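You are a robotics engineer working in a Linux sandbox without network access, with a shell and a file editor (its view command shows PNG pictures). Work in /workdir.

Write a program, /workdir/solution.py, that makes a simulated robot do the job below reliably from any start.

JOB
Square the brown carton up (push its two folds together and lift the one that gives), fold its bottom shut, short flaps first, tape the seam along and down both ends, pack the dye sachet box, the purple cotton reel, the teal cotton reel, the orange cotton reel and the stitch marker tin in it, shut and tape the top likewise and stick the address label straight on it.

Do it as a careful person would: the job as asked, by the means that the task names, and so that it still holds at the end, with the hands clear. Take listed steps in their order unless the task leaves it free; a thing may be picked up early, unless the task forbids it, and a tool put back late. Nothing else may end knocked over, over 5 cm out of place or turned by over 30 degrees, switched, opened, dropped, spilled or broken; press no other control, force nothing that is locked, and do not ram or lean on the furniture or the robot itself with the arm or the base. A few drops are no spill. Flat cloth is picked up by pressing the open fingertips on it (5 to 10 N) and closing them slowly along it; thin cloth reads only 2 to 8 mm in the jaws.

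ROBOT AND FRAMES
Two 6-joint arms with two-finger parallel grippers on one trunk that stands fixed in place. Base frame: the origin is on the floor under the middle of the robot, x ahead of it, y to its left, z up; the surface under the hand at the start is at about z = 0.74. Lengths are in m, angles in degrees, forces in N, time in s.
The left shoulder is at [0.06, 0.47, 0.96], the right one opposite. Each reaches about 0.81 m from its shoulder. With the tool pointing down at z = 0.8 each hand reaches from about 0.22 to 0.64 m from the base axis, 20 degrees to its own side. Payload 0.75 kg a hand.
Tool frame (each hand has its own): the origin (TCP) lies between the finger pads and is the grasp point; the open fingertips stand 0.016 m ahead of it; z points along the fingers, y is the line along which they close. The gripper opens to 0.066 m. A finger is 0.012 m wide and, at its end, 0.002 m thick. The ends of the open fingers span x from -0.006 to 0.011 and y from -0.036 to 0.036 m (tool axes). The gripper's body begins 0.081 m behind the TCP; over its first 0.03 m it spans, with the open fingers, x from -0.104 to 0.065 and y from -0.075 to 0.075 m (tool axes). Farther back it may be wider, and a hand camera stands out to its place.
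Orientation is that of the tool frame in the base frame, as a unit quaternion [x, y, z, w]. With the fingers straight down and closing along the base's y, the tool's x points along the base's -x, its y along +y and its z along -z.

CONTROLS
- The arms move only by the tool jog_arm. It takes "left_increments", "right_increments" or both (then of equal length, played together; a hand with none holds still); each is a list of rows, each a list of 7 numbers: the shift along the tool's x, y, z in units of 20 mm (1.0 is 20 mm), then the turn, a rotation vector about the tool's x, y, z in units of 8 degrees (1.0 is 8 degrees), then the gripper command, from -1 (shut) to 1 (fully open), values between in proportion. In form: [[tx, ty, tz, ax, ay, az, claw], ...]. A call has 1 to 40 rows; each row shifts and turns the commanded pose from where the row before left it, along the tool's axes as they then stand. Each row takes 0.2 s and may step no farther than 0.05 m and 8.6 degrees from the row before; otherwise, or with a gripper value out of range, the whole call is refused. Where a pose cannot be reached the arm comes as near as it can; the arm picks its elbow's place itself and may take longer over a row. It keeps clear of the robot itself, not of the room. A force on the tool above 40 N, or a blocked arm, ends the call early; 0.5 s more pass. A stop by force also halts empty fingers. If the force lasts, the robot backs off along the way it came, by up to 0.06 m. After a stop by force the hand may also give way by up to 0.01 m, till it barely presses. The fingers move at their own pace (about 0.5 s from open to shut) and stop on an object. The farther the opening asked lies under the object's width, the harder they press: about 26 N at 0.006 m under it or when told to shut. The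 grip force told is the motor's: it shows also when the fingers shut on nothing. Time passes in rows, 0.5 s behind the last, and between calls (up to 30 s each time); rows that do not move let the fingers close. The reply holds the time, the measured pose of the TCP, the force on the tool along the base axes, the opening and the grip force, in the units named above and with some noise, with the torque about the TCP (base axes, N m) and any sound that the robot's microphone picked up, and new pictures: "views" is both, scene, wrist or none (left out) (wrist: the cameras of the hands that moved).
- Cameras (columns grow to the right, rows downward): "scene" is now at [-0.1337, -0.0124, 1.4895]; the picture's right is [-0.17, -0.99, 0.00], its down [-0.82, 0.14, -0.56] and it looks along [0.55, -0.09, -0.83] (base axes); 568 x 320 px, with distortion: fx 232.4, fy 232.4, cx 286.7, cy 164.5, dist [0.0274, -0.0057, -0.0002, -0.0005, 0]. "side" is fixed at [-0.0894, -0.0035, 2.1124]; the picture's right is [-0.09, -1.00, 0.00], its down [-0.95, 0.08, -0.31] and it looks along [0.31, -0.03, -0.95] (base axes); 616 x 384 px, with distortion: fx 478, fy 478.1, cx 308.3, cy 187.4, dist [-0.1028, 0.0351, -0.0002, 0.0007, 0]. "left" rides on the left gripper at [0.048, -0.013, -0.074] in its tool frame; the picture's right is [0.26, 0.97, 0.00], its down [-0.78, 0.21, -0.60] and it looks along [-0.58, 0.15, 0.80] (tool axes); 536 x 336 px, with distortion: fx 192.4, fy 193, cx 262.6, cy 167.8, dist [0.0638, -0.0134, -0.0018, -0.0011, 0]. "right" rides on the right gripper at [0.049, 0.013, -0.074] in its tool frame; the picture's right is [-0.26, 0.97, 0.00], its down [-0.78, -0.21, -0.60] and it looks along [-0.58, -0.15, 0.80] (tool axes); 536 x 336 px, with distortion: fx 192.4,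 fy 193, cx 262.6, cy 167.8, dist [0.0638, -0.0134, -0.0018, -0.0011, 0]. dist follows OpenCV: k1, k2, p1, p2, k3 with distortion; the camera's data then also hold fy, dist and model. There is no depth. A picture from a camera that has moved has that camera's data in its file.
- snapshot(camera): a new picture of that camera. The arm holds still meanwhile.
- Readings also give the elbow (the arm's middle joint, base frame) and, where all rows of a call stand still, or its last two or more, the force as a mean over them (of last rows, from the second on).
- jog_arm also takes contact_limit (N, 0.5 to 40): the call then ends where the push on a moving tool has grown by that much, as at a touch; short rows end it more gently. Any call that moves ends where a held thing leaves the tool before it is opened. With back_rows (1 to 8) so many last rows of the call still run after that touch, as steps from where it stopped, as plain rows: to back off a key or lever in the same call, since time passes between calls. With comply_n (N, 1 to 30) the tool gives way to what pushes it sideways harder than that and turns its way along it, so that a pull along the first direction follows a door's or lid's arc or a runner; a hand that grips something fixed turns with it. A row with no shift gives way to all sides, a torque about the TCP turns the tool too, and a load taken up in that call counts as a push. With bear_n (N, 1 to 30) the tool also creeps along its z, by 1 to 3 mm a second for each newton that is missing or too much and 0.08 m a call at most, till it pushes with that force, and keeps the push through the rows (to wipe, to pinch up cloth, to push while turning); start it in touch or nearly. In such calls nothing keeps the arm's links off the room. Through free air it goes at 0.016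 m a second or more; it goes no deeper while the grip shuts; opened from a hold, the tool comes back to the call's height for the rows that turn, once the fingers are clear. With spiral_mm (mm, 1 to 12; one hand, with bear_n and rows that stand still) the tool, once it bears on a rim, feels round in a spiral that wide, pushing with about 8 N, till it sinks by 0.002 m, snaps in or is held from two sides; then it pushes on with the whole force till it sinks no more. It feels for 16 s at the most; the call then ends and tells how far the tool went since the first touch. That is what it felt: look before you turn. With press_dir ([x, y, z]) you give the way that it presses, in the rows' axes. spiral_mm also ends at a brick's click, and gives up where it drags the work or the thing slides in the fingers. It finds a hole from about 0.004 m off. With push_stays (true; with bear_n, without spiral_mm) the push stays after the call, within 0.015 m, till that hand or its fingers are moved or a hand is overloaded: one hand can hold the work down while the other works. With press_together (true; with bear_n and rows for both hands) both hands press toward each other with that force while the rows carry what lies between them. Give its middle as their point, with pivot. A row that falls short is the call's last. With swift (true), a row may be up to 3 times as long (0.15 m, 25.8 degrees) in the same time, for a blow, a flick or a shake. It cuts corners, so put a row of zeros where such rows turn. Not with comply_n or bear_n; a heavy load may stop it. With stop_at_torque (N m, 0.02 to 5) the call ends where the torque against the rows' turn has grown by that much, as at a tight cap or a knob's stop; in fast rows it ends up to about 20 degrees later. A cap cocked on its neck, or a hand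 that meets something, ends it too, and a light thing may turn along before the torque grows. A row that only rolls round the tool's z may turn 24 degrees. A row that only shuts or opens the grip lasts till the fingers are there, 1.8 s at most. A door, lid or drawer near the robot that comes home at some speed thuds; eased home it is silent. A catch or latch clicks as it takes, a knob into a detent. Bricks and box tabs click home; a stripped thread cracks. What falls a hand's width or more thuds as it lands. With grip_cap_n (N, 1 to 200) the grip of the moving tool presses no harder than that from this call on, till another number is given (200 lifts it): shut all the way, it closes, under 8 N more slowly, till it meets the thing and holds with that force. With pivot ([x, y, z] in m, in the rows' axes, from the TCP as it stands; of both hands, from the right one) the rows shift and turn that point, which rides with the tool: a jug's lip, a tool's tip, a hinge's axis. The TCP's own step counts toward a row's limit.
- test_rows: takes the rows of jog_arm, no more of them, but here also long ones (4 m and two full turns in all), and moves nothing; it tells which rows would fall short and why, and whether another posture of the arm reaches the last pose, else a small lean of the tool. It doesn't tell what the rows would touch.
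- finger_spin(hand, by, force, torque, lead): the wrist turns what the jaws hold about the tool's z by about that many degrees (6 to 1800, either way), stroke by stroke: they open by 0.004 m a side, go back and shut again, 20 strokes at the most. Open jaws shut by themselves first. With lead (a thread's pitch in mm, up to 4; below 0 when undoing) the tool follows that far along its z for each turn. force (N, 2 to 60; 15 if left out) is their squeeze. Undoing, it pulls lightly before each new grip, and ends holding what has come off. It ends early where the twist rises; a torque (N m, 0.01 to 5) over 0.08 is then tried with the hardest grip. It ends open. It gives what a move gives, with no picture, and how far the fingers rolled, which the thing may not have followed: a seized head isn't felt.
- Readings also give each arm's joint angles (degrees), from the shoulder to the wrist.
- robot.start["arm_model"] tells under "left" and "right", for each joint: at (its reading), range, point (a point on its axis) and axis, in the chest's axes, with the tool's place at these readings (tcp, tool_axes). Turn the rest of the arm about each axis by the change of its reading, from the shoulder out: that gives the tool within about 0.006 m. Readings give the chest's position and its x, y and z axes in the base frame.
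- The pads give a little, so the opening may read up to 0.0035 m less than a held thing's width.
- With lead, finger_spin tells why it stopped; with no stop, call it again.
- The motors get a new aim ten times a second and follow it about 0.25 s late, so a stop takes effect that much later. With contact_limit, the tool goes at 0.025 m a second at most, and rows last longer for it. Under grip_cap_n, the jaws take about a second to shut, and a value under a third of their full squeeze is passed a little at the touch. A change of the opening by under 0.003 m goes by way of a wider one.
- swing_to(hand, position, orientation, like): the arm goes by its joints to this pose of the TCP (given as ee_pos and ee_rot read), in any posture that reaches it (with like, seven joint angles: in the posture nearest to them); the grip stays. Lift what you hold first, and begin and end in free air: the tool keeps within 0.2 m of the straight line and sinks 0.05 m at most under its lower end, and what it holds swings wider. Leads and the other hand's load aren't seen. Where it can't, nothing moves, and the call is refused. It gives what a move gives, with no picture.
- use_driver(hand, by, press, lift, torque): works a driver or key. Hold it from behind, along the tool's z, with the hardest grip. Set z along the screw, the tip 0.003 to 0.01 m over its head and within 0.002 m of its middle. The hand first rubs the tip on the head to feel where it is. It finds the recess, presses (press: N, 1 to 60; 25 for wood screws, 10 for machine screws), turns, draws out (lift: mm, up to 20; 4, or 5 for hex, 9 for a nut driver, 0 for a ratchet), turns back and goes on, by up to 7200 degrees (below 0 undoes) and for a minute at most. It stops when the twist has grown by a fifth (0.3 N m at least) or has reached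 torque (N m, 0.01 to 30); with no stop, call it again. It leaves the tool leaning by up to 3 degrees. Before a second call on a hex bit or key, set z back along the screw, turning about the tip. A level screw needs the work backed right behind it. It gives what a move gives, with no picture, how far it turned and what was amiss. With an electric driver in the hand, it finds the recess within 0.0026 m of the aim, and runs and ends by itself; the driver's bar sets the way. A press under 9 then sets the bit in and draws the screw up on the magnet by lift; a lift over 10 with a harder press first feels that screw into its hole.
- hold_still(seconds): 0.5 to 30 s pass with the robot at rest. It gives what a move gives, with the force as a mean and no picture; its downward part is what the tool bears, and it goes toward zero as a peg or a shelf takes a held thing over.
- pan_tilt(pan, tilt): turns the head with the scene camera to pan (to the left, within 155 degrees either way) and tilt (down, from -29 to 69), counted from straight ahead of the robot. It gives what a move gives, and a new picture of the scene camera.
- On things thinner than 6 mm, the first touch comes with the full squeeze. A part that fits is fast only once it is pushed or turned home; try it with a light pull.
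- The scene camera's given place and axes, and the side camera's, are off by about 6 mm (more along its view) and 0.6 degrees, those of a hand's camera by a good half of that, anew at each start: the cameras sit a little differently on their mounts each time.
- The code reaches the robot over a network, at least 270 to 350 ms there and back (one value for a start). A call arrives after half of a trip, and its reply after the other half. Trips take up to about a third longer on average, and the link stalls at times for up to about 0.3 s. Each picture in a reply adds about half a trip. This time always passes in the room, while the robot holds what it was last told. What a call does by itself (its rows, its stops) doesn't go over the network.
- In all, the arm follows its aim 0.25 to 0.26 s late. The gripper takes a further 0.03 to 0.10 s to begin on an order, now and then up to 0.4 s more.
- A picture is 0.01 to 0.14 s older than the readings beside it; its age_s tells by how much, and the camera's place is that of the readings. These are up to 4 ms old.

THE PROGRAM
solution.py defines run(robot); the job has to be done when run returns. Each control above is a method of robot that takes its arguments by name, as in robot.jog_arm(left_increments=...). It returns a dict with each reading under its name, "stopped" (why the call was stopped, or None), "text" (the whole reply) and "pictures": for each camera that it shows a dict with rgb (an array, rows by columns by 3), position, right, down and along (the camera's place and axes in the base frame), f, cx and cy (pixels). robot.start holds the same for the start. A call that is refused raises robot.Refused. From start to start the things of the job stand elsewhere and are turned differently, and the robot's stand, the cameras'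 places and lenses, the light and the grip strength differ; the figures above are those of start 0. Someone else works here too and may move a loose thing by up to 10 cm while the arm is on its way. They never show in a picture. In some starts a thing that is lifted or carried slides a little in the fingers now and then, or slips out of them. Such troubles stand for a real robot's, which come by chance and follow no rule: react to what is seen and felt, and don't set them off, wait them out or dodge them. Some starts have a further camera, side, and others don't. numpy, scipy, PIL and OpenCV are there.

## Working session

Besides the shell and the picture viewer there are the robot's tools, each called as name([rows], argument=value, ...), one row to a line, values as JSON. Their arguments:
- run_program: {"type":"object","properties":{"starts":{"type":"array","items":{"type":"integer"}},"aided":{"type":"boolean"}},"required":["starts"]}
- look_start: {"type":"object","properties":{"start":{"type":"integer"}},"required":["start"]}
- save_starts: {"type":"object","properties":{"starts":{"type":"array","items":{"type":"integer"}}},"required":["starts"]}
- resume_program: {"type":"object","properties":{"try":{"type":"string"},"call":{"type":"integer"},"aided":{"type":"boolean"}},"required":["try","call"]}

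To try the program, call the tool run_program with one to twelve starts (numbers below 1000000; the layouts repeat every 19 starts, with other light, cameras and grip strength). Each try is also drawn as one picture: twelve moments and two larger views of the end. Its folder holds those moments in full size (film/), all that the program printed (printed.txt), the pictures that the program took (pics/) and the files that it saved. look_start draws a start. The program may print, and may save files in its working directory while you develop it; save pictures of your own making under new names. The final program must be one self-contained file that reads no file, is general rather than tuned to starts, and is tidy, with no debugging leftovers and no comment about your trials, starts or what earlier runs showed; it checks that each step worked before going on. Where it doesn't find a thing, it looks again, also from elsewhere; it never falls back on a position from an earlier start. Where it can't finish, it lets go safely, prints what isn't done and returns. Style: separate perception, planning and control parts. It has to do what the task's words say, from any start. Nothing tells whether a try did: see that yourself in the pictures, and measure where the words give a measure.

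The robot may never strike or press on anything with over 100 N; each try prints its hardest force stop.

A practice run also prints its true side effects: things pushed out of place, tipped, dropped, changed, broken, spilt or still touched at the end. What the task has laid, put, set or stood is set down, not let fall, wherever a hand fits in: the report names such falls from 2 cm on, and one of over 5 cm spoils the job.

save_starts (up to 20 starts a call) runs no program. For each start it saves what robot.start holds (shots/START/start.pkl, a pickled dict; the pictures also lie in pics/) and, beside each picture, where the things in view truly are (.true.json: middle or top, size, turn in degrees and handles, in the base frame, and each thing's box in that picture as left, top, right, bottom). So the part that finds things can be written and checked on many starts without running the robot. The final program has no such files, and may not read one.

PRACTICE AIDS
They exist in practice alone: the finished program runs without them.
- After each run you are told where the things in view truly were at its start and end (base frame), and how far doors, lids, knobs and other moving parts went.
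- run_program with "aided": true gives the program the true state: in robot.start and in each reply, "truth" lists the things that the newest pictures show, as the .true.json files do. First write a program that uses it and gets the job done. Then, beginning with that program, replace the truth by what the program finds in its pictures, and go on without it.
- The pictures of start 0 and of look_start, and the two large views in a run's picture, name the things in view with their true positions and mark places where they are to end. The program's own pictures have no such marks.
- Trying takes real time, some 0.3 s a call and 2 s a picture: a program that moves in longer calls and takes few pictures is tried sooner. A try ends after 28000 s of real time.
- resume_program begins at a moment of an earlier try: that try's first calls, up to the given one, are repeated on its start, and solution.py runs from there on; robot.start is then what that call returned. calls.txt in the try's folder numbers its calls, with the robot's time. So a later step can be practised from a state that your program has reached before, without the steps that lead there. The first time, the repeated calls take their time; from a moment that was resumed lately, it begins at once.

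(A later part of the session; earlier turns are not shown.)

```bash
cd /workdir && sed -n 1,520p dev/src/2_perception.py
```

```text
# ======================================================================================
# Perception
# ======================================================================================

TABLE_COLOUR = np.array([0.8, 0.92, 1.0])
WORKTOP = grid(np.arange(0.24, 0.5, 0.01), np.arange(-0.5, 0.3, 0.01), (TABLE,))


def ramp(value, low, high):
    """0 at low and 1 at high, linear between them."""
    return np.clip((value - low) / (high - low), 0, 1).astype(np.float32)


class Shot:
    """One picture with its camera. Until calibrated, the camera is where the robot says."""

    def __init__(self, name, picture, joints=None):
        self.name, self.joints, self.rgb = name, joints, picture["rgb"]
        self.pose = aimed(picture["position"], picture["along"], np.array(picture["right"]))
        self.mount = self.pose if joints is None else inverse(tool_pose(name, joints)) @ self.pose
        self.focal = np.array([picture["f"], picture.get("fy", picture["f"])])
        self.centre = np.array([picture["cx"], picture["cy"]])
        self.distortion = picture.get("dist", (0.0,) * 5)
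        self.gains = np.ones(3)

    @property
    def eye(self):
        return origin(self.pose)

    def locate(self, offsets, mount_error):
        """Moves the camera to where the arm's joint offsets and the error of its mount put it."""
        carrier = np.eye(4) if self.joints is None else tool_pose(self.name, self.joints + offsets)
        self.pose = carrier @ self.mount @ shift(*mount_error[:3]) @ spin(mount_error[3:])

    def project(self, points):
        local = (points - self.eye) @ self.pose[:3, :3]
        x, y = np.moveaxis(local[..., :2] / np.maximum(local[..., 2:], 1e-3), -1, 0)
        k1, k2, p1, p2, k3 = self.distortion
        r2 = np.minimum(x * x + y * y, 3.5)
        radial = 1 + r2 * (k1 + r2 * (k2 + r2 * k3))
        bent = [x * radial + 2 * p1 * x * y + p2 * (r2 + 2 * x * x), y * radial + p1 * (r2 + 2 * y * y) + 2 * p2 * x * y]
        return np.stack(bent, axis=-1) * self.focal + self.centre

    def shows(self, points):
        pixels = self.project(points)
        inside = np.all((pixels >= 1) & (pixels <= np.array(self.rgb.shape[1::-1]) - 2), axis=-1)
        return inside & ((points - self.eye) @ self.pose[:3, 2] > 0.02)

    def read(self, channel, pixels):
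        """A channel's values at the given pixels, of any array shape."""
        table = np.float32(pixels).reshape(-1, pixels.shape[-2], 2)
        values = cv2.remap(channel, table, None, cv2.INTER_LINEAR, borderMode=cv2.BORDER_REPLICATE)
        return values.reshape(pixels.shape[:-1] + channel.shape[2:])

    def at(self, channel, points):
        """A channel's values at points in space; 0 where they are out of the picture."""
        return self.read(channel, self.project(points)) * self.shows(points)

    @cached_property
    def untoned(self):
        """The picture, smoothed, with the camera's flattening of bright colours undone."""
        linear = (np.float32(self.rgb) / 255)**2.2
        return cv2.GaussianBlur((linear / (1 - 0.65 * linear))**(1 / 2.2), (0, 0), 0.7)

    def worktop(self):
        """The colours seen where the table's top is."""
        points = WORKTOP[self.shows(WORKTOP)]
        return self.read(self.untoned, self.project(points)) if len(points) else np.zeros((0, 3))

    def table_colour(self):
        """The colour that the bare table has in this picture."""
        colours = self.worktop()
        total = colours.sum(axis=1)
        pale = (total > 0.7 * np.percentile(total, 80)) & (colours[:, 0] - colours[:, 2] < 0.07 * total)
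        return np.median(colours[pale], axis=0)

    @cached_property
    def colour(self):
        """The picture, balanced and exposed so that the table has its true colour."""
        colours = self.worktop() * self.gains / TABLE_COLOUR
        exposures = colours.mean(axis=1)
        table = (np.ptp(colours, axis=1) < 0.12 * exposures) & (exposures > 0.5)
        exposure = np.median(exposures[table]) if table.sum() > 60 else 1.0
        return np.float32(self.untoned * self.gains / exposure)

    @cached_property
    def light(self):
        return self.colour.mean(axis=2)

    @cached_property
    def warmth(self):
        """About 0.2 on card, 0 on white and grey, and -0.07 on the table."""
        return (self.colour[..., 0] - self.colour[..., 2]) / (3 * self.light + 0.15)

    @cached_property
    def card(self):
        """1 on card and other warm colours, -1 on light or cold ones, 0 on the dark arms, which may hide card."""
        light = ramp(self.warmth, 0.1, 0.05) * ramp(self.light, 0.45, 0.6)
        cold = ramp(self.warmth, -0.02, -0.05) * ramp(self.light, 0.2, 0.3)
        return ramp(self.warmth, 0.075, 0.13) * ramp(self.light, 0.1, 0.2) - np.maximum(light, cold)

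    @cached_property
    def hues(self):
        """For each colour that the things have, how much a pixel is of it, from 0 to 1."""
        red, green, blue = np.moveaxis(self.colour / (3 * self.light[..., None] + 0.15), -1, 0)
        lit = ramp(self.light, 0.35, 0.5)
        hues = {"purple": ramp(np.minimum(red, blue) - green, 0.03, 0.1),
                "teal": ramp(np.minimum(green, blue) - red, 0.1, 0.19) * ramp(self.light, 0.15, 0.25),
                "orange": ramp(red - blue, 0.25, 0.33) * ramp(green - blue, 0.06, 0.12),
                "red": ramp(red - green, 0.15, 0.27) * ramp(np.abs(green - blue), 0.1, 0.06),
                "bright": ramp(self.light, 0.5, 1.0)}
        plain = 1 - np.maximum.reduce([hues[name] for name in ("purple", "teal", "orange", "red")])
        paleness = ramp(self.warmth, -0.055, -0.02)
        hues["white"] = paleness * ramp(self.warmth, 0.15, 0.11) * plain * ramp(self.light, 0.5, 0.75)
        hues["table"] = (1 - paleness) * plain * lit
        return hues


# ---- Finding a shape in views from above ---------------------------------------------

class Chart:
    """A square grid of cells on a level plane, onto which pictures and shapes are drawn."""

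    def __init__(self, centre, half, cell):
        self.centre, self.cell, self.middle = np.array(centre, float), cell, int(round(half / cell))
        steps = np.arange(-self.middle, self.middle + 1) * cell
        self.points = self.centre + np.stack([*np.meshgrid(steps, steps), np.zeros((len(steps),) * 2)], axis=-1)

    def shadow(self, boxes, eye):
        """The cells that blocks cover as seen from eye."""
        mask = np.zeros(self.points.shape[:2], np.uint8)
        for box in boxes:
            rays = box.corners() - eye
            spots = eye + rays * ((self.centre[2] - eye[2]) / np.minimum(rays[:, 2], -0.02))[:, None]
            cells = ((spots - self.centre)[:, :2] / self.cell + self.middle) * 16
            cv2.fillConvexPoly(mask, cv2.convexHull(np.int32(np.round(cells))), 1, shift=4)
        return np.float32(mask)


def correlate(values, template):
    return cv2.filter2D(values, -1, template, borderType=cv2.BORDER_CONSTANT)


@dataclass(frozen=True)
class Patch:
    """A level part of a pattern, and how much each hue seen there speaks for the thing.

    It is the band from inner to outer round a rectangle, which may be as small as a point.
    """
    height: float
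    hues: dict
    outer: float
    inner: float = -1.0
    half: tuple = (0.0, 0.0)
    centre: tuple = (0.0, 0.0)

    def stencil(self, chart, yaw):
        distance = outside(np.abs(apply(turn(Z, -yaw), chart.points)[..., :2] - self.centre) - self.half)
        cover = ramp(np.minimum(self.outer - distance, distance - self.inner), -chart.cell / 2, chart.cell / 2)
        return cover / cover.sum()

    def size(self):
        return length(self.centre) + length(self.half) + self.outer


def reel_pattern(hue):
    top, radius = TABLE + REEL[2], REEL[0] / 2
    return [Patch(top, {hue: 0.5, "white": -0.2, "table": -0.5}, radius, 0.016), Patch(top, {hue: -0.3, "white": 0.2}, 0.015),
            Patch(TABLE + REEL[2] / 2, {hue: 0.3, "table": -0.3}, radius),
            Patch(TABLE + REEL[2] / 2, {hue: -0.3, "table": 0.2}, radius + 0.025, radius + 0.01)]


def dye_box_pattern():
    long, short, height = ITEMS["dye sachet box"]
    half = (long / 2, short / 2)
    inside, around = {"white": 0.3, "purple": 0.3, "table": -0.3}, {"white": -0.2, "purple": -0.2, "table": 0.2}
    return [Patch(TABLE + height, {"purple": 0.5}, 0, half=half)] + [
        patch for level in (TABLE, TABLE + height) for patch in (Patch(level, inside, 0, half=half), Patch(level, around, 0.012, 0, half))]


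def tin_pattern():
    """A white lid; the side is bare metal, which mirrors what is near."""
    top, radius = TABLE + TIN[2], TIN[0] / 2
    coloured = dict.fromkeys(("purple", "teal", "orange", "red"), -0.6)
    return [Patch(top, {"white": 0.7, "table": -0.6, **coloured}, radius), Patch(top, {"white": -0.6, "table": 0.2}, radius + 0.012, radius),
            Patch(TABLE, {"white": 0.1, "table": -0.1}, radius)]


LABEL_HALF = (LABEL_LENGTH / 2, LABEL_WIDTH / 2)
PATTERNS = {
    "purple cotton reel": reel_pattern("purple"),
    "teal cotton reel": reel_pattern("teal"),
    "orange cotton reel": reel_pattern("orange"),
    "dye sachet box": dye_box_pattern(),
    "stitch marker tin": tin_pattern(),
    "address label": [Patch(LABEL_HEIGHT, {"white": 0.4, "table": -0.4}, 0, half=LABEL_HALF),
                      Patch(LABEL_HEIGHT, {"bright": 0.6}, 0, -0.007, LABEL_HALF),
                      Patch(LABEL_HEIGHT, {"bright": -0.6, "white": -0.1}, 0.01, 0, LABEL_HALF)],
    "tape gun": [Patch(TABLE + 0.055, {"red": 0.4, "orange": -0.3, "table": -0.3}, 0.038, centre=GUN_HUB[:2]),
                 Patch(TABLE + 0.055, {"orange": 0.3, "red": -0.3, "table": -0.3}, ROLL_RADIUS, 0.039, centre=GUN_HUB[:2]),
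                 Patch(TABLE + 0.03, {"red": 0.4, "table": -0.4}, 0, half=(0.06, 0.0115), centre=GUN_HANDLE[:2]),
                 Patch(TABLE + 0.03, {"red": -0.3}, 0.02, 0, (0.06, 0.0115), GUN_HANDLE[:2])],
    "leaflet": [Patch(TABLE, {"white": 0.6, "table": -0.6}, 0, half=(0.01, 0.21), centre=(0.01, 0)),
                Patch(TABLE, {"white": -0.6, "table": 0.4}, 0, half=(0.01, 0.21), centre=(-0.01, 0)),
                Patch(TABLE, {"white": -0.2}, 0, half=(0.01, 0.02), centre=(0.01, 0.235)),
                Patch(TABLE, {"white": -0.2}, 0, half=(0.01, 0.02), centre=(0.01, -0.235))],
}
UPTURNED_GUN = [Patch(TABLE + 0.052, {"red": 0.2, "orange": -0.2, "table": -0.2}, 0, half=(0.02, 0.008), centre=(0.04, -0.031)),
                Patch(TABLE + 0.052, {"orange": 0.2, "red": -0.2, "table": -0.2}, 0, half=(0.02, 0.006), centre=(0.04, -0.052)),
                Patch(TABLE + 0.055, {"red": -0.6, "orange": -0.6}, 0, half=(0.05, 0.025), centre=(0.025, 0.01)),
                Patch(TABLE + 0.03, {"red": 0.6, "table": -0.4}, 0, half=(0.06, 0.0115), centre=(-0.093, 0.017)),
                Patch(TABLE + 0.03, {"red": -0.4}, 0.02, 0, (0.06, 0.0115), (-0.093, 0.017))]
TURNS = {"dye sachet box": range(-90, 90, 10), "address label": range(-42, 43, 6), "tape gun": range(-180, 180, 6),
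         "leaflet": range(-30, 31, 3)}


def match(shots, pattern, centre, radius, yaws, cell, others, level):
    """The pose, level above the table, where a pattern fits the pictures best, and its best score in any one of them.

    What the pictures show of the other things does not count.
    """
    size = max(patch.size() for patch in pattern)
    charts = {patch.height: Chart((*centre[:2], patch.height + level), radius + size, cell) for patch in pattern}
    chart, stencil = Chart((*centre[:2], TABLE + level), radius + size, cell), Chart((0, 0, 0), size + cell, cell)
    allowed = length(chart.points - chart.centre) <= radius
    for box in others:
        allowed &= box.distance(chart.points + 0.014 * Z) > 0.012
    distances = [length(chart.points - shot.eye) for shot in shots]
    sharpness = [np.maximum(ramp((shot.eye[2] - TABLE) / far, 0.5, 0.65), ramp(far, 0.28, 0.22)) for shot, far in zip(shots, distances)]
    worth = {height: [sharp * (1 - plane.shadow(others, shot.eye)) for shot, sharp in zip(shots, sharpness)]
             for height, plane in charts.items()}
    views = [[shot.at(sum(weight * shot.hues[hue] for hue, weight in patch.hues.items()), charts[patch.height].points) * share
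              for shot, share in zip(shots, worth[patch.height])] for patch in pattern]
    best = (-np.inf, (0, 0), 0)
    for yaw in yaws:
        score = sum(correlate(np.float32(sum(seen)), patch.stencil(stencil, yaw)) for patch, seen in zip(pattern, views))
        index = np.unravel_index(np.argmax(np.where(allowed, score, -np.inf)), allowed.shape)
        best = max(best, (score[index], index, yaw), key=lambda entry: entry[0])
    _, index, yaw = best
    singly = sum(np.array([correlate(np.float32(view), patch.stencil(stencil, yaw))[index] for view in seen])
                 for patch, seen in zip(pattern, views))
    return placed(*chart.points[index], yaw), singly.max() * allowed[index]


def find(shots, name, centre, radius, others=(), least=0.35, level=0.0):
    """Where the named thing is within radius of centre, among the blocks of other things; None if it does not show."""
    def best(pattern, frame):
        yaws = TURNS.get(name, (0,))
        pose, _ = match(shots, pattern, centre, radius, yaws, 0.004, others, level)
        yaws = heading(pose) + np.linspace(-0.75, 0.75, 7) * (yaws[1] - yaws[0]) if name in TURNS else yaws
        pose, score = match(shots, pattern, origin(pose), 0.008, yaws, 0.003 if name == "leaflet" else 0.001, others, level)
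        return pose @ frame, score

    ways = [(PATTERNS[name], np.eye(4))] + [(UPTURNED_GUN, shift(z=GUN_SIZE[2]) @ turn(X, 180))] * (name == "tape gun")
    pose, score = max((best(*way) for way in ways), key=lambda entry: entry[1])
    find.score, find.pose = score, pose  #DEV
    return pose if score > least else None


def table_top(shot):
    """The part of the table that is seen to be there, as a flat block."""
    chart = Chart((0.4, -0.1, TABLE), 0.8, 0.005)
    bare = (shot.at(shot.hues["table"] * (shot.light > 0.58), chart.points) > 0.4) & (np.abs(chart.points[..., 0] - 0.4) < 0.2)
    _, parts, sizes, _ = cv2.connectedComponentsWithStats(cv2.morphologyEx(np.uint8(bare), cv2.MORPH_OPEN, np.ones((3, 3))))
    points = chart.points[(parts > 0) & (sizes[parts, cv2.CC_STAT_AREA] > 400)]
    (near, right), (_, left) = np.percentile(points[:, :2], (1, 99), axis=0)
    return block(shift((near + 0.8) / 2, (left + right) / 2, TABLE), (0.8 - near, left - right, 0.0))


def search_blocks(shots, channels, boxes, centre, radius, turns, cell):
    """The motion, by up to radius and one of the turns about centre, that lays blocks best on the shots' channels, and its score."""
    chart, stencil = Chart(centre, 60 * cell + radius, cell), Chart(centre, 60 * cell, cell)
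    views = [shot.at(channel, chart.points) for shot, channel in zip(shots, channels)]
    within = length(chart.points - centre) <= radius
    best = (np.eye(4), -np.inf)
    for angle in turns:
        turned = [replace(box, pose=placed(*centre, angle) @ shift(*-centre) @ box.pose) for box in boxes]
        score = 0
        for shot, view in zip(shots, views):
            inside = stencil.shadow(turned, shot.eye)
            border = cv2.dilate(inside, np.ones((9, 9))) - inside
            score = score + correlate(view, (inside - border) / max(inside.sum(), 1))
        index = np.unravel_index(np.argmax(np.where(within, score, -np.inf)), within.shape)
        if score[index] > best[1]:
            best = (placed(*chart.points[index], angle) @ shift(*-centre), score[index])
    return best


def search_carton(shots, carton, radius, turns):
    """The carton shifted by up to radius and turned by one of the turns to where most card shows."""
    motion, _ = search_blocks(shots, [shot.card for shot in shots], carton.panels(), origin(carton.pose), radius, turns, 0.005)
    return replace(carton, pose=motion @ carton.pose)


def toppled(shot, name, place):
    """The place of a reel that lies on its side, with x along or across its axis; None for a thing that stands."""
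    hue = shot.hues.get(name.split()[0])
    if hue is None or shot.at(hue, apply(place, grid((-0.008, 0, 0.008), (-0.008, 0, 0.008), (REEL[2],)))).mean() < 0.6:
        return None
    lying = Drum(place @ shift(z=REEL[0] / 2) @ turn(Y, 90), np.array(REEL) / 2)
    motion, _ = search_blocks([shot], [2 * np.maximum(hue, shot.hues["white"]) - 1], [lying], origin(lying.pose), 0.012, range(0, 180, 6), 0.001)
    return motion @ place


# ---- Fitting a model of blocks to the outline of the card ----------------------------

def edge_points(boxes, spacing=0.008):
    """Points along the long edges of blocks: the block's index, the point in its frame, the edge's axis."""
    index, local, axis = [], [], []
    for number, box in enumerate(boxes):
        for along in np.flatnonzero(box.half > spacing):
            shares = [(-1, 1)] * 3
            shares[along] = np.linspace(-0.9, 0.9, int(2 * box.half[along] / spacing))
            points = grid(*shares) * box.half
            index += [number] * len(points)
            axis += [along] * len(points)
            local.append(points)
    return np.array(index), np.vstack(local), np.array(axis)


def place_points(boxes, index, local):
    poses = np.array([box.pose for box in boxes])[index]
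    return np.einsum("nij,nj->ni", poses[:, :3, :3], local) + poses[:, :3, 3]


@dataclass
class Outline:
    """Points of a model's outline in a picture, and where along its normals the card was seen to end."""
    index: np.ndarray
    local: np.ndarray
    normal: np.ndarray
    seen: np.ndarray

    def misfit(self, shot, boxes):
        """In pixels."""
        return np.sum((shot.project(place_points(boxes, self.index, self.local)) - self.seen) * self.normal, axis=1)


def trace_outline(shot, boxes, reach, sign):
    """Looks for the end of the card within reach pixels of the model's outline; with sign -1 the card is outside of it."""
    index, local, axis = edge_points(boxes)
    points = place_points(boxes, index, local)
    poses = np.array([box.pose for box in boxes])[index]
    outward = np.cross(points - shot.eye, poses[np.arange(len(axis)), :3, axis])
    outward *= (np.sign(np.sum(outward * (points - poses[:, :3, 3]), axis=1)) / (length(outward) + 1e-9))[:, None]
    pixel = length(points - shot.eye)[:, None] / shot.focal[0]
    keep = shot.shows(points)
    for probe, box in itertools.product((points + 0.0002 * outward, points + 4 * pixel * outward), boxes):
        keep &= ~box.hit(shot.eye, probe)
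    if not keep.any():
        return Outline(index[keep], local[keep], np.zeros((0, 2)), np.zeros((0, 2)))
    start = shot.project(points[keep])
    tangent = shot.project(points[keep] + 1e-3 * poses[np.arange(len(axis)), :3, axis][keep]) - start
    normal = tangent[:, ::-1] * (-1, 1) / (length(tangent)[:, None] + 1e-9)
    normal *= np.sign(np.sum((shot.project((points + 1e-3 * outward)[keep]) - start) * normal, axis=1))[:, None]
    steps = np.arange(-reach - 3, reach + 4)
    lines = start[:, None] + steps[:, None] * normal[:, None]
    warmth, card = sign * shot.read(shot.warmth, lines), sign * shot.read(shot.card, lines)
    slope = warmth[:, 2:-4] - warmth[:, 4:-2]
    merit = slope * (card[:, :-6] > 0.5) * (card[:, 6:] < -0.5) * (1 - 0.5 * np.abs(steps[3:-3]) / reach)
    row, best = np.arange(len(start)), np.clip(merit.argmax(axis=1), 1, 2 * reach - 1)
    before, peak, after = (slope[row, best + step] for step in (-1, 0, 1))
    fine = np.clip(0.5 * (before - after) / np.minimum(before - 2 * peak + after, -1e-6), -0.5, 0.5)
    found = merit[row, best] > 0.02
    seen = start + (best - reach + fine)[:, None] * normal
    return Outline(index[keep][found], local[keep][found], normal[found], seen[found])


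def fit_outline(shots, build, spread, reaches, sign=1, noise=3.0):
    """The parameters that bring a model's outline onto the card's in all pictures.

    build(parameters) returns the model's blocks and may move the cameras. The parameters
    start at 0 and are expected to be within spread. Returns them, and for each picture
    the misfits of its outline points.
    """
    x = np.zeros(len(spread))
    for reach in reaches:
        boxes = build(x * spread)
        outlines = [trace_outline(shot, boxes, reach, sign) for shot in shots]

        def misfits(values):
            model = build(values * spread)
            return [outline.misfit(shot, model) for shot, outline in zip(shots, outlines)]

        first = np.concatenate(misfits(x))
        slopes = np.column_stack([np.concatenate(misfits(x + 0.01 * axis)) - first for axis in np.eye(len(x))]) / 0.01
        step = np.zeros(len(x))
        for scale in np.geomspace(reach, max(0.7, reach / 6), 6):
            weighted = slopes.T / (noise**2 * (1 + ((first + slopes @ step) / scale)**2))
            step = -np.linalg.solve(weighted @ slopes + np.eye(len(x)), weighted @ first + x)
        x += step
    return x * spread, misfits(x)


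def covers(shots, carton):
    """Whether the carton's model covers the card in the pictures, and little else.

    The top of the upright carton does not count, since other things may show there.
    """
    chart = Chart(origin(carton.pose), 0.3, 0.003)
    ignored = [BASE_PLATE] + [block(carton.rim, (0.2, 0.145, 0))] * (carton.lower == SHUT)
    inside, around = [], []
    for shot in shots:
        shadow = chart.shadow(carton.panels(), shot.eye)
        card = shot.at(shot.card, chart.points) * (1 - chart.shadow(ignored, shot.eye))
        inside.append(card[cv2.erode(shadow, np.ones((3, 3))) > 0])
        around.append(card[cv2.dilate(shadow, np.ones((9, 9))) > cv2.dilate(shadow, np.ones((5, 5)))])
    inside, around = (np.mean(card > 0.5) / (np.mean(np.abs(card) > 0.5) + 1e-9) for card in map(np.concatenate, (inside, around)))
    covers.last = f"in {inside:.3f} around {around:.2f}"  #DEV
    return inside > 0.94 and around < 0.35


def confirmed(shots, carton, misfits):
    """Whether the carton's model covers the card, and the card ends at the model's outline."""
    close = np.abs(np.concatenate(misfits)) < 2
    covers(shots, carton), say("      confirm", covers.last, close.sum(), "%.2f" % (close.sum() / max(1, len(close))))  #DEV
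    return covers(shots, carton) and close.sum() > max(60, 0.75 * len(close))


def nudged(carton, x, y, yaw):
    """The carton shifted on the table and turned about its middle."""
    centre = origin(carton.pose)
    return replace(carton, pose=placed(*centre + (x, y, 0), yaw) @ shift(*-centre) @ carton.pose)


def locate_carton(shots, guesses):
    """The carton as the pictures show it, starting from the first of the guesses that leads there; else None."""
    for (radius, turns), guess in itertools.product(((0.02, range(-8, 9, 4)), (0.16, range(-40, 41, 5))), guesses):
        start = search_carton(shots, guess, radius, turns)
        flaps = [1e-3 if guess.lying or guess.upper == SHUT else 3 if abs(angle) < 10 else 10 for angle in guess.upper]

        def varied(values):
            moved = nudged(start, *values[:3])
            return replace(moved, skew=start.skew + values[3], upper=tuple(np.round(start.upper + values[4:], 2))).resting()

        spread = np.array([0.015, 0.015, 5, 6] + flaps)
        values, misfits = fit_outline(shots, lambda values: varied(values).panels(), spread, (16, 10, 6, 3))
        if confirmed(shots, varied(values), misfits):
            return varied(values)
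    return None


def taped_shares(shots, rim):
    """How much of the tape's lane is warmer than the card beside it: down the -x end, along the seam and down the +x end."""
    across, down = np.linspace(-0.012, 0.012, 5), np.linspace(-0.015, -0.04, 6)
    lanes = [(grid((-HALF_LENGTH,), across, down), -X), (grid(np.linspace(-0.1, 0.1, 21), across, (0,)), Z),
             (grid((HALF_LENGTH,), across, down), X)]
    shares = []
    for points, normal in lanes:
        taped = np.zeros(len(points), bool)
        for shot in shots:
            if unit(apply(inverse(rim), shot.eye) - points.mean(axis=0)) @ normal > 0.15:
                lane, *beside = (shot.at(shot.warmth, apply(rim, points + aside * Y)) for aside in (0, -0.048, 0.048))
                taped |= lane > np.maximum(np.median(beside, axis=1).max(), 0.17) + 0.04
                say("      lane", shot.name, normal, np.percentile(lane, (5, 50, 95)).round(2), np.median(beside, axis=1).round(2))  #DEV
        shares.append(taped.mean())
    return np.array(shares)


def locate_gun(shots, tcp, grip):
    """How the hand at tcp holds the gun, as the TCP's pose in the gun's frame; None if it does not show."""
    def varied(values):
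        return shift(*origin(grip) + values[:3]) @ spin(values[3:]) @ shift(*-origin(grip)) @ grip

    spread = np.array([0.004, 0.002, 0.004, 0.7, 5, 0.7])
    values, misfits = fit_outline(shots, lambda values: gun_blocks(tcp @ inverse(varied(values))), spread, (20, 12, 6, 3))
    close = np.abs(np.concatenate(misfits)) < 2
    say("      gun fit", values, [len(m) for m in misfits], close.mean())  #DEV
    return varied(values) if close.sum() > max(15, 0.6 * len(close)) else None


def locate_label(shots, frame, tilting):
    """The label's pose in a frame near which it is expected, in front of card; None if it does not show."""
    def build(values):
        return [Box(frame @ placed(*values[:4]) @ spin([*values[4:], 0]), np.array([*LABEL_HALF, 1e-4]))]

    spread = np.array([0.008, 0.008, tilting / 2000, 8, tilting / 2, tilting])
    values, misfits = fit_outline(shots, build, spread, (24, 12, 6, 3), sign=-1)
    close = np.abs(np.concatenate(misfits)) < 2
    say("      label fit", values, [len(m) for m in misfits], close.sum())  #DEV
    return placed(*values[:2], 0, values[3]) if close.sum() > max(10, 0.6 * len(close)) else None


# ---- Calibration ---------------------------------------------------------------------

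@dataclass
class Calibration:
    """How the arms' joints and the cameras differ from what the robot tells, and the cameras' colour gains."""
    offsets: dict = field(default_factory=lambda: {name: np.zeros(6) for name in SIDES + ("scene",)})
    mounts: dict = field(default_factory=lambda: {name: np.zeros(6) for name in SIDES + ("scene",)})
    gains: dict = field(default_factory=dict)

    def balance(self, shots):
        """Sets the gains of the shots' cameras from the colour of the table."""
        for name in {shot.name for shot in shots}:
            self.gains[name] = TABLE_COLOUR / np.median([shot.table_colour() for shot in shots if shot.name == name], axis=0)

    def correct(self, shot):
        shot.locate(self.offsets[shot.name], self.mounts[shot.name])
        shot.gains = self.gains.get(shot.name, shot.gains)
        return shot

    def solve(self, shots, flat):
        """Fits offsets and mounts to the flat carton's outline; returns that carton and the misfits."""
        joint, mount = [0.8] * 3 + [2.5] * 3, [0.003] * 3 + [0.35] * 3
        spread = np.array([0.02, 0.02, 3] + 2 * (joint + mount) + [0.006] * 3 + [0.6] * 3)

        def build(values):
            self.offsets["left"], self.mounts["left"], self.offsets["right"], self.mounts["right"], \
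                self.mounts["scene"] = values[3:].reshape(5, 6)
            for shot in shots:
                self.correct(shot)
            return nudged(flat, *values[:3]).panels()

        values, misfits = fit_outline(shots, build, spread, (40, 24, 12, 6, 3))
        return nudged(flat, *values[:3]), misfits
```

```bash
cd /workdir && grep -n "^def \|^class \|^# ----" dev/src/3_planning.py | head -120; awk '/^# ---- .*[Ll]oose|^ITEM_LOAD|^# ---- Things/{p=1} p{print NR": "$0}' dev/src/3_planning.py | head -5
```

```text
15:class Goal:
31:class Load:
42:# ---- Paths ---------------------------------------------------------------------------
44:def path_margin(side, poses):
52:def check_path(side, poses, start_joints):
59:def goals_of(side, path):
65:def straight_rows(starts, paths, pace):
86:def clearance(points, obstacles):
94:def joint_path(side, first, last, obstacles, outline):
123:def joint_rows(side, start, pose, obstacles, load=None):
134:def viewpoint(side, eye, target, roll):
140:def calibration_poses(side, target, count=8):
161:def lookout(side, target, eyes, obstacles, near=None):
173:# ---- Handling the carton with both hands ---------------------------------------------
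176:def both(goal_at, stages):
181:def between(first, second, count):
185:def edge_goal(point, inward, tilt, push):
193:def press_goal(frame, point, inward, lean, force):
199:def flat_pull(middle, goal):
213:def sliding_goals(start, goal, above, opening):
227:def fold_goals(bed, stages):
249:def unfolding(skew):
265:def wall_goals(stages, slack=0.0):
275:def turning_over(start, goal, tilts, roll, force):
292:def standing_up(lying, standing):
298:def turning_upright(bottom_up, upright):
305:def short_flap_goals(stages):
317:def short_flap_fold(rim):
328:def short_flap_carry(rim, goal):
338:def long_flap_place(inward, angle, reach):
344:def long_flap_goals(rim, stages):
358:def spreading_goals(rim, stages):
367:def creasing_force(angle, rest=0.0):
372:def long_flap_fold(start):
382:def long_flap_spread():
389:# ---- Picking and packing -------------------------------------------------------------
399:def item_grip(name, tilt):
404:def hover(pose):
409:def wide_enough(name):
414:def grasp_ease(side, pose, opening, obstacles):
425:def item_grasp(side, name, place, tilt, obstacles, lying=False):
433:def slot(carton, name):
438:def packing_way(carton, name):
446:# ---- Taping --------------------------------------------------------------------------
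452:def handle_grip(slant):
461:def gun_grasp(place, obstacles):
471:def gun_swing(place, hand, slant, share=1.0):
482:def turning_gun(upturned, home, obstacles):
499:def hanging_load(pose):
505:def on_fingertips(pose):
510:def gun_view(place, grasp):
515:def way_off(name, place, grasp):
522:def gun_load(grip):
532:def roller_goal(rim, grip, along, height, lean, push=(0.0, 0.0), aside=0.0):
538:def roller_goals(rim, grip, stages):
553:def seam_hold(rim, along=-0.075):
559:def side_hold(rim):
565:# ---- The label -----------------------------------------------------------------------
573:def label_goals(frame, askew, stages):
592:def held_label(frame, stage):
598:def smoothing_goals(side, frame, stages):
611:# ---- Choosing the places of the work -------------------------------------------------
614:class Sweep:
641:def squaring_sweep():
649:def on_table(upper, lower):
656:def packing_sweep():
665:def taping_sweep(bottom_up):
677:def peeling_sweep(askew):
682:def labelling_sweep(askew):
690:def flat_outline(bed):
694:def footprint(place):
698:def overhang(place, table):
702:def best_place(sweep, candidates, fixed, cost):
713:def places_on(xs, ys, yaws):
718:class Stations:
735:def choose_bed(bed, places):
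742:def choose_stations(bed, places, table):
752:def choose_labelling(place, places, table):
768:# ---- Moving things out of the way ----------------------------------------------------
775:class Transfer:
785:class Clearing:
396: ITEM_LOAD = Load(0.3, np.zeros(3), grid((-0.04, 0.04), (-0.025, 0.025), (0.04,)))
397: 
398: 
399: def item_grip(name, tilt):
400:     """The TCP's pose in a thing's frame: from above, across its width, tilted about the line between the fingers."""
```

```bash
cd /workdir && sed -n 1,172p dev/src/3_planning.py; sed -n 389,564p dev/src/3_planning.py; sed -n 768,848p dev/src/3_planning.py
```

```text
# ======================================================================================
# Planning
# ======================================================================================

# The longest step and the largest turn of one row.
BRISK, STEADY, CAREFUL, GENTLE = (0.035, 7.0), (0.015, 5.0), (0.01, 3.0), (0.006, 3.0)
DOWN = aimed((0, 0, 0), -Z, -X)
HOVER = 0.11
HOME = {side: shift(0.3, 0.58 * OUTWARD[side], 1.06) @ DOWN for side in SIDES}


@dataclass(frozen=True)
class Goal:
    """A TCP pose, the force to exert there at a point of the tool frame, and the opening.

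    An opening of None keeps the one before.
    """
    pose: np.ndarray
    push: np.ndarray = field(default_factory=lambda: np.zeros(3))
    contact: np.ndarray = field(default_factory=lambda: np.zeros(3))
    opening: float | None = None

    def within(self, frame):
        """The goal in the base frame, if it is given in this frame."""
        return replace(self, pose=frame @ self.pose, push=frame[:3, :3] @ self.push)


@dataclass(frozen=True)
class Load:
    """A held thing: its weight, and its centre and outline in the tool frame."""
    weight: float
    centre: np.ndarray
    points: np.ndarray

    def bulk(self, pose):
        """Small blocks on the outline, with the tool at a pose."""
        return [Box(pose @ shift(*point), np.full(3, 0.012)) for point in self.points]


# ---- Paths ---------------------------------------------------------------------------

def path_margin(side, poses):
    """The least joint margin along a path; negative also where a joint would have to wrap round."""
    joints = np.array([joints_for(side, pose) for pose in poses])
    if len(joints) > 1 and np.abs(np.diff(joints, axis=0)).max() > 180:
        return -180.0
    return min(joint_margin(row) for row in joints)


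def check_path(side, poses, start_joints):
    """Raises unless the arm can follow the poses; it may come back from beyond its range."""
    allowed = min(0.0, joint_margin(start_joints) - 1)
    if path_margin(side, poses) < allowed or np.abs(joints_for(side, poses[0]) - start_joints).max() > 180:
        raise Unreachable(f"the {side} arm cannot reach {np.round(origin(poses[-1]), 2)}")


def goals_of(side, path):
    """A goal or a pose, or a list of them, as a list of goals."""
    goals = [goal if isinstance(goal, Goal) else Goal(goal) for goal in (path if isinstance(path, list) else [path])]
    return [replace(goal, pose=within_reach(side, goal.pose)) for goal in goals]


def straight_rows(starts, paths, pace):
    """One goal per row along straight lines; the hands pass their goals together."""
    rows = {side: [] for side in paths}
    now = dict(starts)
    for index in range(max(map(len, paths.values()))):
        ends = {}
        for side, path in paths.items():
            end = path[min(index, len(path) - 1)]
            ends[side] = replace(end, opening=now[side].opening) if end.opening is None else end
        count = int(max(max(*np.divide(apart(now[side].pose, end.pose), pace), length(end.push - now[side].push) / 3)
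                        for side, end in ends.items())) + 1
        for side, end in ends.items():
            start = now[side]
            rows[side] += [replace(end, pose=blend(start.pose, end.pose, share),
                                   push=start.push + share * (end.push - start.push),
                                   contact=end.contact if end.push.any() else start.contact)
                           for share in np.arange(1, count + 1) / count]
        now = ends
    return rows


def clearance(points, obstacles):
    return min(box.distance(points).min() for box in obstacles)


DETOURS = sorted(grid((0, -15, 15, -35, 35), (0, -8, -16, -28, -42, 12), (0, -15, 15, 35), (0,), (0, -30, 30), (0,)),
                 key=lambda detour: length(detour * (1, 1, 1, 1, 0.6, 1)))


def joint_path(side, first, last, obstacles, outline):
    """Joint angles from first to last, with the least detour that keeps the arm off the obstacles."""
    def room(joints):
        points = arm_points(side, joints, outline)
        return np.array([box.distance(points).min() for box in obstacles])

    shares = np.linspace(0, 1, 8 + int(np.abs(last - first).max() / 8))[:, None]
    wanted = np.minimum(0.035, np.minimum(room(first) + 0.06 * shares, room(last) + 0.06 * (1 - shares)) - 0.006)
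    low, high = np.min([JOINT_RANGE[0] + (0, 0, 12, 0, 0, 0), first, last], axis=0), np.max([JOINT_RANGE[1], first, last], axis=0)
    best, least = None, 0.025
    order = list(range(1, len(shares) - 1))
    for detour in DETOURS:
        path = np.clip(first + shares * (last - first) + np.minimum(1, 4 * np.minimum(shares, 1 - shares)) * detour, low, high)
        lack = 0.0
        for index in list(order):
            lack = max(lack, np.max(wanted[index] - room(path[index])))
            if lack >= least:
                order.sort(key=lambda other: abs(other - index))
                break
        else:
            best, least = path, lack - 0.002
            if least <= 0:
                break
    if best is None:
        raise Unreachable(f"the {side} arm has no free way to {np.round(origin(tool_pose(side, last)), 2)}")
    say("      lack", round(least + 0.002, 3)) if least > 0.005 else None  #DEV
    return best


def joint_rows(side, start, pose, obstacles, load=None):
    """One goal per row along a free way in the joints' space."""
    outline = hand_points() if load is None else np.vstack([hand_points(), load.points])
    path = joint_path(side, joints_for(side, start.pose), joints_for(side, pose), obstacles, outline)
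    poses = [tool_pose(side, joints) for joints in path]
    times = np.cumsum([0] + [np.max(np.divide(apart(a, b), BRISK)) for a, b in itertools.pairwise(poses)])
    ticks = np.linspace(0, times[-1], int(times[-1]) + 2)[1:-1]
    rows = np.column_stack([np.interp(ticks, times, column) for column in path.T])
    return [Goal(step, opening=start.opening) for step in [tool_pose(side, joints) for joints in rows] + [pose]]


def viewpoint(side, eye, target, roll):
    """The TCP pose with the hand's camera at eye, looking at target, rolled about that line."""
    sight = aimed(eye, np.asarray(target) - eye, X + 0.01 * Y) @ turn(Z, roll)
    return sight @ inverse(aimed(CAMERA_PLACE[side], CAMERA_AXIS[side], -X))


def calibration_poses(side, target, count=8):
    """Poses that see the target from postures as different as may be, in an order with short ways."""
    poses = []
    for x, y, z, roll in grid((0.2, 0.28, 0.36), (-0.06, 0.04, 0.14, 0.24), (0.98, 1.06), range(0, 360, 30)):
        pose = viewpoint(side, np.array([x, target[1] + y * OUTWARD[side], z]), target, roll)
        hand, joints = apply(pose, hand_points()), joints_for(side, pose)
        easy = joint_margin(joints) > 12 and joints[2] < 135 and abs(joints[3]) < 110
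        if easy and hand[:, 2].min() > 0.89 and hand[:, 0].max() < 0.5:
            poses.append(pose)
    if len(poses) < count:
        raise Unreachable(f"the {side} hand cannot look at the carton")
    joints = np.array([joints_for(side, pose) for pose in poses]) * (1, 1, 1, 1, 1, 0.5)
    home = joints_for(side, HOME[side]) * (1, 1, 1, 1, 1, 0.5)
    chosen = [np.argmin(length(joints - home))]
    while len(chosen) < count:
        chosen.append(np.argmax(length(joints[:, None] - joints[chosen]).min(axis=1)))
    order = min(itertools.permutations(chosen),
                key=lambda way: np.abs(np.diff([home, *joints[list(way)], home], axis=0)).max(axis=1).sum())
    return [poses[index] for index in order]


def lookout(side, target, eyes, obstacles, near=None):
    """The pose nearest to near that sees the target from the first of the eyes that allows one."""
    near = joints_for(side, HOME[side] if near is None else near)
    for eye in eyes:
        poses = [viewpoint(side, np.array(eye, float), target, roll) for roll in range(0, 360, 15)]
        poses = [pose for pose in poses if joint_margin(joints_for(side, pose)) > 3
                 and clearance(apply(pose, hand_points()), obstacles) > 0.02]
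        if poses:
            return min(poses, key=lambda pose: length(joints_for(side, pose) - near))
    raise Unreachable(f"the {side} hand cannot look at {np.round(target, 2)}")


# ---- Picking and packing -------------------------------------------------------------

# Where each thing goes: along and across the carton from its middle, the height of what it stands on, and
# the hand's turn and tilt. All keep to the middle, since the short flaps sweep through the ends when they are folded.
SLOTS = {"dye sachet box": (-0.029, -0.031, 0.005, -90, -16), "purple cotton reel": (0.026, -0.043, 0.005, -90, -20),
         "teal cotton reel": (0.022, 0.012, 0.005, 68, -10), "orange cotton reel": (-0.022, 0.043, 0.005, 108, -20),
         "stitch marker tin": (0.0, 0.0275, 0.006 + REEL[2], 90, -12)}
ITEM_LOAD = Load(0.3, np.zeros(3), grid((-0.04, 0.04), (-0.025, 0.025), (0.04,)))


def item_grip(name, tilt):
    """The TCP's pose in a thing's frame: from above, across its width, tilted about the line between the fingers."""
    return shift(z=max(ITEMS[name][2] - 0.018, 0.01)) @ DOWN @ turn(Y, tilt) @ shift(z=-FINGERTIP)


def hover(pose):
    """Where the hand's camera has a thing in view before it is taken."""
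    return pose @ shift(z=-HOVER)


def wide_enough(name):
    """The opening with which the fingers go round a thing."""
    return min(ITEMS[name][1] + 0.016, FULL_OPENING)


def grasp_ease(side, pose, opening, obstacles):
    """1 or more where a hand has room enough to come, take a thing and lift it; negative where it cannot."""
    margin = path_margin(side, [hover(pose), pose, shift(z=0.06) @ pose])
    if margin < 0:
        return margin
    hand = hand_points(opening)
    passed = np.vstack([apply(step, hand) for step in (pose, pose @ shift(z=-0.03), hover(pose), shift(z=0.03) @ pose, shift(z=0.06) @ pose)])
    above_table = apply(pose, hand[hand[:, 2] < -0.04])[:, 2].min() - TABLE - 0.006
    return min(min(clearance(passed, obstacles), above_table) / 0.006, margin / 4)


def item_grasp(side, name, place, tilt, obstacles, lying=False):
    """The pose that takes a thing with the most room for a hand and its joints, and its ease."""
    yaws = range(0, 360, 180 if name in TURNS else 90 if lying else 15)
    poses = [place @ turn(Z, yaw) @ item_grip(name, tilt) for yaw in yaws]
    return max(((pose, min(grasp_ease(side, pose, wide_enough(name), obstacles), 4)) for pose in poses),
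               key=lambda entry: entry[1] - abs(joints_for(side, entry[0])[5]) / 400)


def slot(carton, name):
    along, across, height, yaw, _ = SLOTS[name]
    return carton.pose @ placed(along, across, height - WALL / 2 - CARD / 2, yaw)


def packing_way(carton, name):
    """The poses that take a thing from above the flaps down to its slot."""
    along, _, height, _, tilt = SLOTS[name]
    pose = slot(carton, name) @ item_grip(name, tilt)
    entry = apply(turn(Z, heading(carton.pose)), (min(0, -0.02 - along), 0, WALL + FLAP + 0.012 - height))
    return [shift(*entry) @ pose, shift(z=0.06) @ pose, pose]


# ---- Taping --------------------------------------------------------------------------
# The right hand draws the gun from the carton's +x end to its -x end.

GUN_WEIGHT, GUN_CENTRE = 4.5, np.array([0.03, 0.0, 0.0])


def handle_grip(slant):
    """The TCP's pose in the gun's frame, the fingers slanted towards the roller."""
    return aimed((-0.055, GUN_HANDLE[1], -0.008), sin(slant) * X - cos(slant) * Z, X)


# Lifted, the gun sinks in the fingers until its handle lies against the hand.
HANGING_GRIP = handle_grip(49)


def gun_grasp(place, obstacles):
    """The TCP's pose on the lying gun that is nearest to the hanging grip."""
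    for slant, askew in sorted(grid((44, 35, 25, 15, 5), (0, -5, 5, -10, 10, -14, 14)), key=lambda pair: 2 * abs(pair[1]) - pair[0]):
        grip = handle_grip(slant)
        pose = place @ shift(z=GUN_SIZE[2] / 2) @ placed(*origin(grip), askew) @ shift(*-origin(grip)) @ grip
        if path_margin("right", between(shift(z=0.17) @ pose, pose, 8)) > 3 and clearance(arm_points("right", joints_for("right", pose), hand_points()), obstacles) > 0.012:
            return pose
    raise Unreachable("the right hand cannot grasp the tape gun")


def gun_swing(place, hand, slant, share=1.0):
    """The poses that hold the end of the gun's handle while the gun rises about its roller, till it hangs.

    The fingers keep their slant; hand is their turn about the upright. With a share under 1 the roller is dragged.
    """
    level = placed(*origin(place)[:2], TABLE, heading(place))
    fingers = turn(Y, -slant) @ turn(Z, hand) @ DOWN
    ends = [apply(turn(Y, angle), (-0.285, 0, 0.019)) for angle in range(0, 91, 10)] + [(0.019, 0, 0.32)]
    return [level @ shift(share * (x + 0.285) - 0.132, GUN_HANDLE[1] * place[2, 2], z) @ fingers for x, _, z in ends]


def turning_gun(upturned, home, obstacles):
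    """The ways that raise the upturned gun by the end of its handle, and that lay it over to its other side near its home."""
    def ease(way):
        room = clearance(np.vstack([arm_points("right", joints_for("right", pose), hand_points()) for pose in way[:3]]), obstacles)
        return min(path_margin("right", way) / 6, room / 0.015, 1)

    def easiest(places, hand, share):
        return max((gun_swing(place, hand, slant, share) for place in places for slant in (0, 15, -15, 30)), key=ease)

    homes = [shift(-back) @ home for back in (0.0, 0.03, 0.06, 0.09) if origin(home)[0] - back > 0.34]
    rise, fall = max(((easiest([upturned], hand, 0.5), easiest(homes or [home], hand + 180, 1.0)) for hand in (0, 180)),
                     key=lambda ways: min(map(ease, ways)))
    if min(ease(rise), ease(fall)) < 0:
        raise Unreachable("the right hand cannot turn the tape gun over")
    return rise, fall[::-1]


def hanging_load(pose):
    """The gun, hanging by the end of its handle from a hand at a pose."""
    outline = origin(pose) + grid((-0.06, 0.06), (-0.06, 0.06), (-0.29, -0.2, -0.1))
    return Load(GUN_WEIGHT, np.zeros(3), apply(inverse(pose), outline))


def on_fingertips(pose):
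    """The pose raised or lowered till the open fingertips touch the table."""
    return shift(z=TABLE - apply(pose, hand_points())[:, 2].min()) @ pose


def gun_view(place, grasp):
    """Where the hand's camera has the gun in view before it is taken."""
    return shift(*0.04 * place[:3, 0] + 0.15 * Z) @ grasp


def way_off(name, place, grasp):
    """The poses that take the open hand from a thing to where its camera has it in view."""
    if name == "tape gun":
        return [shift(z=0.07) @ grasp, gun_view(place, grasp)]
    return [grasp @ shift(z=-0.04), hover(grasp)]


def gun_load(grip):
    def drum(centre, radius, half, count):
        return np.array([centre + (radius * cos(angle), radius * sin(angle), side)
                         for angle in np.arange(count) * 360 / count for side in (-half, half)])

    outline = np.vstack([grid((-0.15, -0.1), (-0.028, -0.006), (-0.016, 0.016)), drum(GUN_HUB, ROLL_RADIUS, 0.025, 12),
                         drum(GUN_ROLLER, ROLLER_RADIUS, 0.028, 6), [(0.09, -0.052, -0.029)]])
    return Load(GUN_WEIGHT, apply(inverse(grip), GUN_CENTRE), apply(inverse(grip), outline))


def roller_goal(rim, grip, along, height, lean, push=(0.0, 0.0), aside=0.0):
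    """The roller's axle across the seam; the handle leans forward from upright; push is along and up."""
    gun = aimed((along, aside, height), -Y, sin(lean) * X - cos(lean) * Z) @ shift(*-GUN_ROLLER)
    return Goal(gun @ grip, np.array([push[0], 0, push[1]]), apply(inverse(grip), GUN_ROLLER)).within(rim)


def roller_goals(rim, grip, stages):
    return [roller_goal(rim, grip, *stage) for stage in stages]


TAPE_BESIDE = (0.12, 0.03, 0, (0, 0), -0.16)
TAPE_READY = [(0.145, -0.01, 0, (0, 0), -0.11), (0.145, -0.035, -2)]
TAPE_FAR_WALL = [(0.135, -0.045, -4), (0.128, -0.045, -4, (-9, 0)), (0.128, 0.0, -4, (-9, 0))]
TAPE_FAR_HALF = [(0.127, 0.012, -2, (-5, 0)), (0.122, 0.024, 0, (-1, 0)), (0.086, 0.024, 4), (0.084, 0.015, 6, (-1, -10)),
                 (0.05, 0.015, 12, (-1, -10)), (0.0, 0.015, 15, (-1, -10))]
TAPE_NEAR_HALF = [(-0.115, 0.015, 20, (-1, -10)), (-0.14, 0.012, 26, (0, -3))]
TAPE_NEAR_WALL = [(-0.145, 0.005, 47), (-0.138, 0.0, 54), (-0.128, 0.0, 57, (11, -1), 0.004), (-0.128, -0.04, 57, (11, 0), 0.004)]
TAPE_CUT = [(-0.126, -0.048, 38, (12, 0), 0.004)]
TAPE_LEAVE = [(-0.135, -0.05, 40), (-0.15, -0.04, 40), (-0.15, 0.05, 35)]


def seam_hold(rim, along=-0.075):
    """Holds both long flaps down near the end where the tape finishes."""
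    return [press_goal(rim, np.array([along, 0, height]), X, 45, force)
            for height, force in ((0.1, 0), (0.06, 0), (0.0, 16))]


def side_hold(rim):
    """Holds the carton beside the gun's way."""
    return [press_goal(rim, np.array([-0.01, aside, height]), -Y, 50, force)
            for aside, height, force in ((0.09, 0.05, 0), (0.06, 0.015, 0), (0.06, 0.0, 20))]


# ---- Moving things out of the way ----------------------------------------------------

TILTS = (0, -12, 12, -24, 24, -35, 35, -45, -6, 6, -18, 18, -30, 30, -40, 21, -21)
AMPLE = 2


@dataclass(frozen=True)
class Transfer:
    """A thing to be moved to a spot, by which hand at what tilt, and how easily it is taken."""
    name: str
    spot: np.ndarray
    side: str
    tilt: float
    ease: float


@dataclass(frozen=True)
class Clearing:
    """Plans where the things wait: out of the busy points, and where they can be taken for packing."""
    busy: np.ndarray
    table: Box
    carton: Box
    open_carton: Box

    def fine(self, name, places, ease=1.3):
        """Whether a thing can stay where it is."""
        packed = list(ITEMS)[:list(ITEMS).index(name) + 1]
        around = bulks(places, *packed) + [BASE_PLATE, self.open_carton]
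        return (clearance(self.busy, bulk(name, places[name])) > 0.008
                and item_grasp("left", name, places[name], SLOTS[name][4], around)[1] >= ease)

    def spots(self, name, places, for_good):
        """Free places for a thing, those with room all round first; for good, they are clear of the work."""
        near, left = self.table.corners()[:, 0].min(), self.table.corners()[:, 1].max()
        others, spots = bulks(places, name) + [self.carton], []
        best = np.array([0.35, 0.2 if for_good else 0.0, TABLE])
        for spot in places_on(np.arange(near + 0.015, 0.6, 0.015), np.arange(left - 0.03, best[1] - 0.2, -0.015), (0, 45, 90, 135) if name in TURNS else (0,)):
            outline = apply(spot, grid((-1, 0, 1), (-1, 0, 1), (0.1, 0.5)) * ITEMS[name] * (0.5, 0.5, 1))
            gaps = np.array([clearance(self.busy, bulk(name, spot)) - 0.018 if for_good else 1, clearance(outline, others) - 0.008,
                             left - outline[:, 1].max(), outline[:, 0].min() - near + 0.015])
            if gaps.min() > 0:
                spots.append((np.minimum(gaps, 0.022).sum() - 0.03 * length(origin(spot) - best), spot))
        return [spot for _, spot in sorted(spots, key=lambda entry: -entry[0])][:80]

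    def transfer(self, side, name, places):
        """The left hand puts a thing where it is fine; the right one puts it where the left one can take it with ease."""
        around = bulks(places, name) + [BASE_PLATE, self.carton]
        eases = {}
        for tilt in TILTS:
            eases[tilt] = min(item_grasp(side, name, places[name], tilt, around)[1], AMPLE)
            if list(eases.values()).count(AMPLE) == 3:
                break
        tilts = [tilt for tilt in sorted(eases, key=lambda tilt: -eases[tilt]) if eases[tilt] > 0][:3]
        good = [other for other in ITEMS if other in places and other != name and self.fine(other, places)]

        def serves(spot):
            after = {**places, name: spot}
            if side == "right":
                return item_grasp("left", name, spot, 0, around)[1] >= AMPLE
            return all(self.fine(other, after) for other in [name] + good if length(origin(after[other]) - origin(spot)) < 0.16)

        for spot in filter(serves, self.spots(name, places, side == "left") if tilts else []):
            for tilt in tilts:
                if item_grasp(side, name, spot, tilt, around)[1] >= 1.2:
                    return Transfer(name, spot, side, tilt, eases[tilt])
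        return None

    def next_transfer(self, places):
        """The thing to move next; None if none need or can be moved."""
        misplaced = [name for name in ITEMS if name in places and not self.fine(name, places, 0.8)]
        options = {}
        for name in misplaced:
            options["left", name] = self.transfer("left", name, places)
            if options["left", name] and options["left", name].ease >= AMPLE:
                return options["left", name]
        if max((option.ease for option in options.values() if option), default=0) < 1.3:
            for name in misplaced:
                around = bulks(places, name) + [BASE_PLATE, self.carton]
                if all(item_grasp("left", name, places[name], tilt, around)[1] < 1.3 for tilt in TILTS):
                    options["right", name] = self.transfer("right", name, places)
        return max(filter(None, options.values()), key=lambda option: option.ease, default=None)
```

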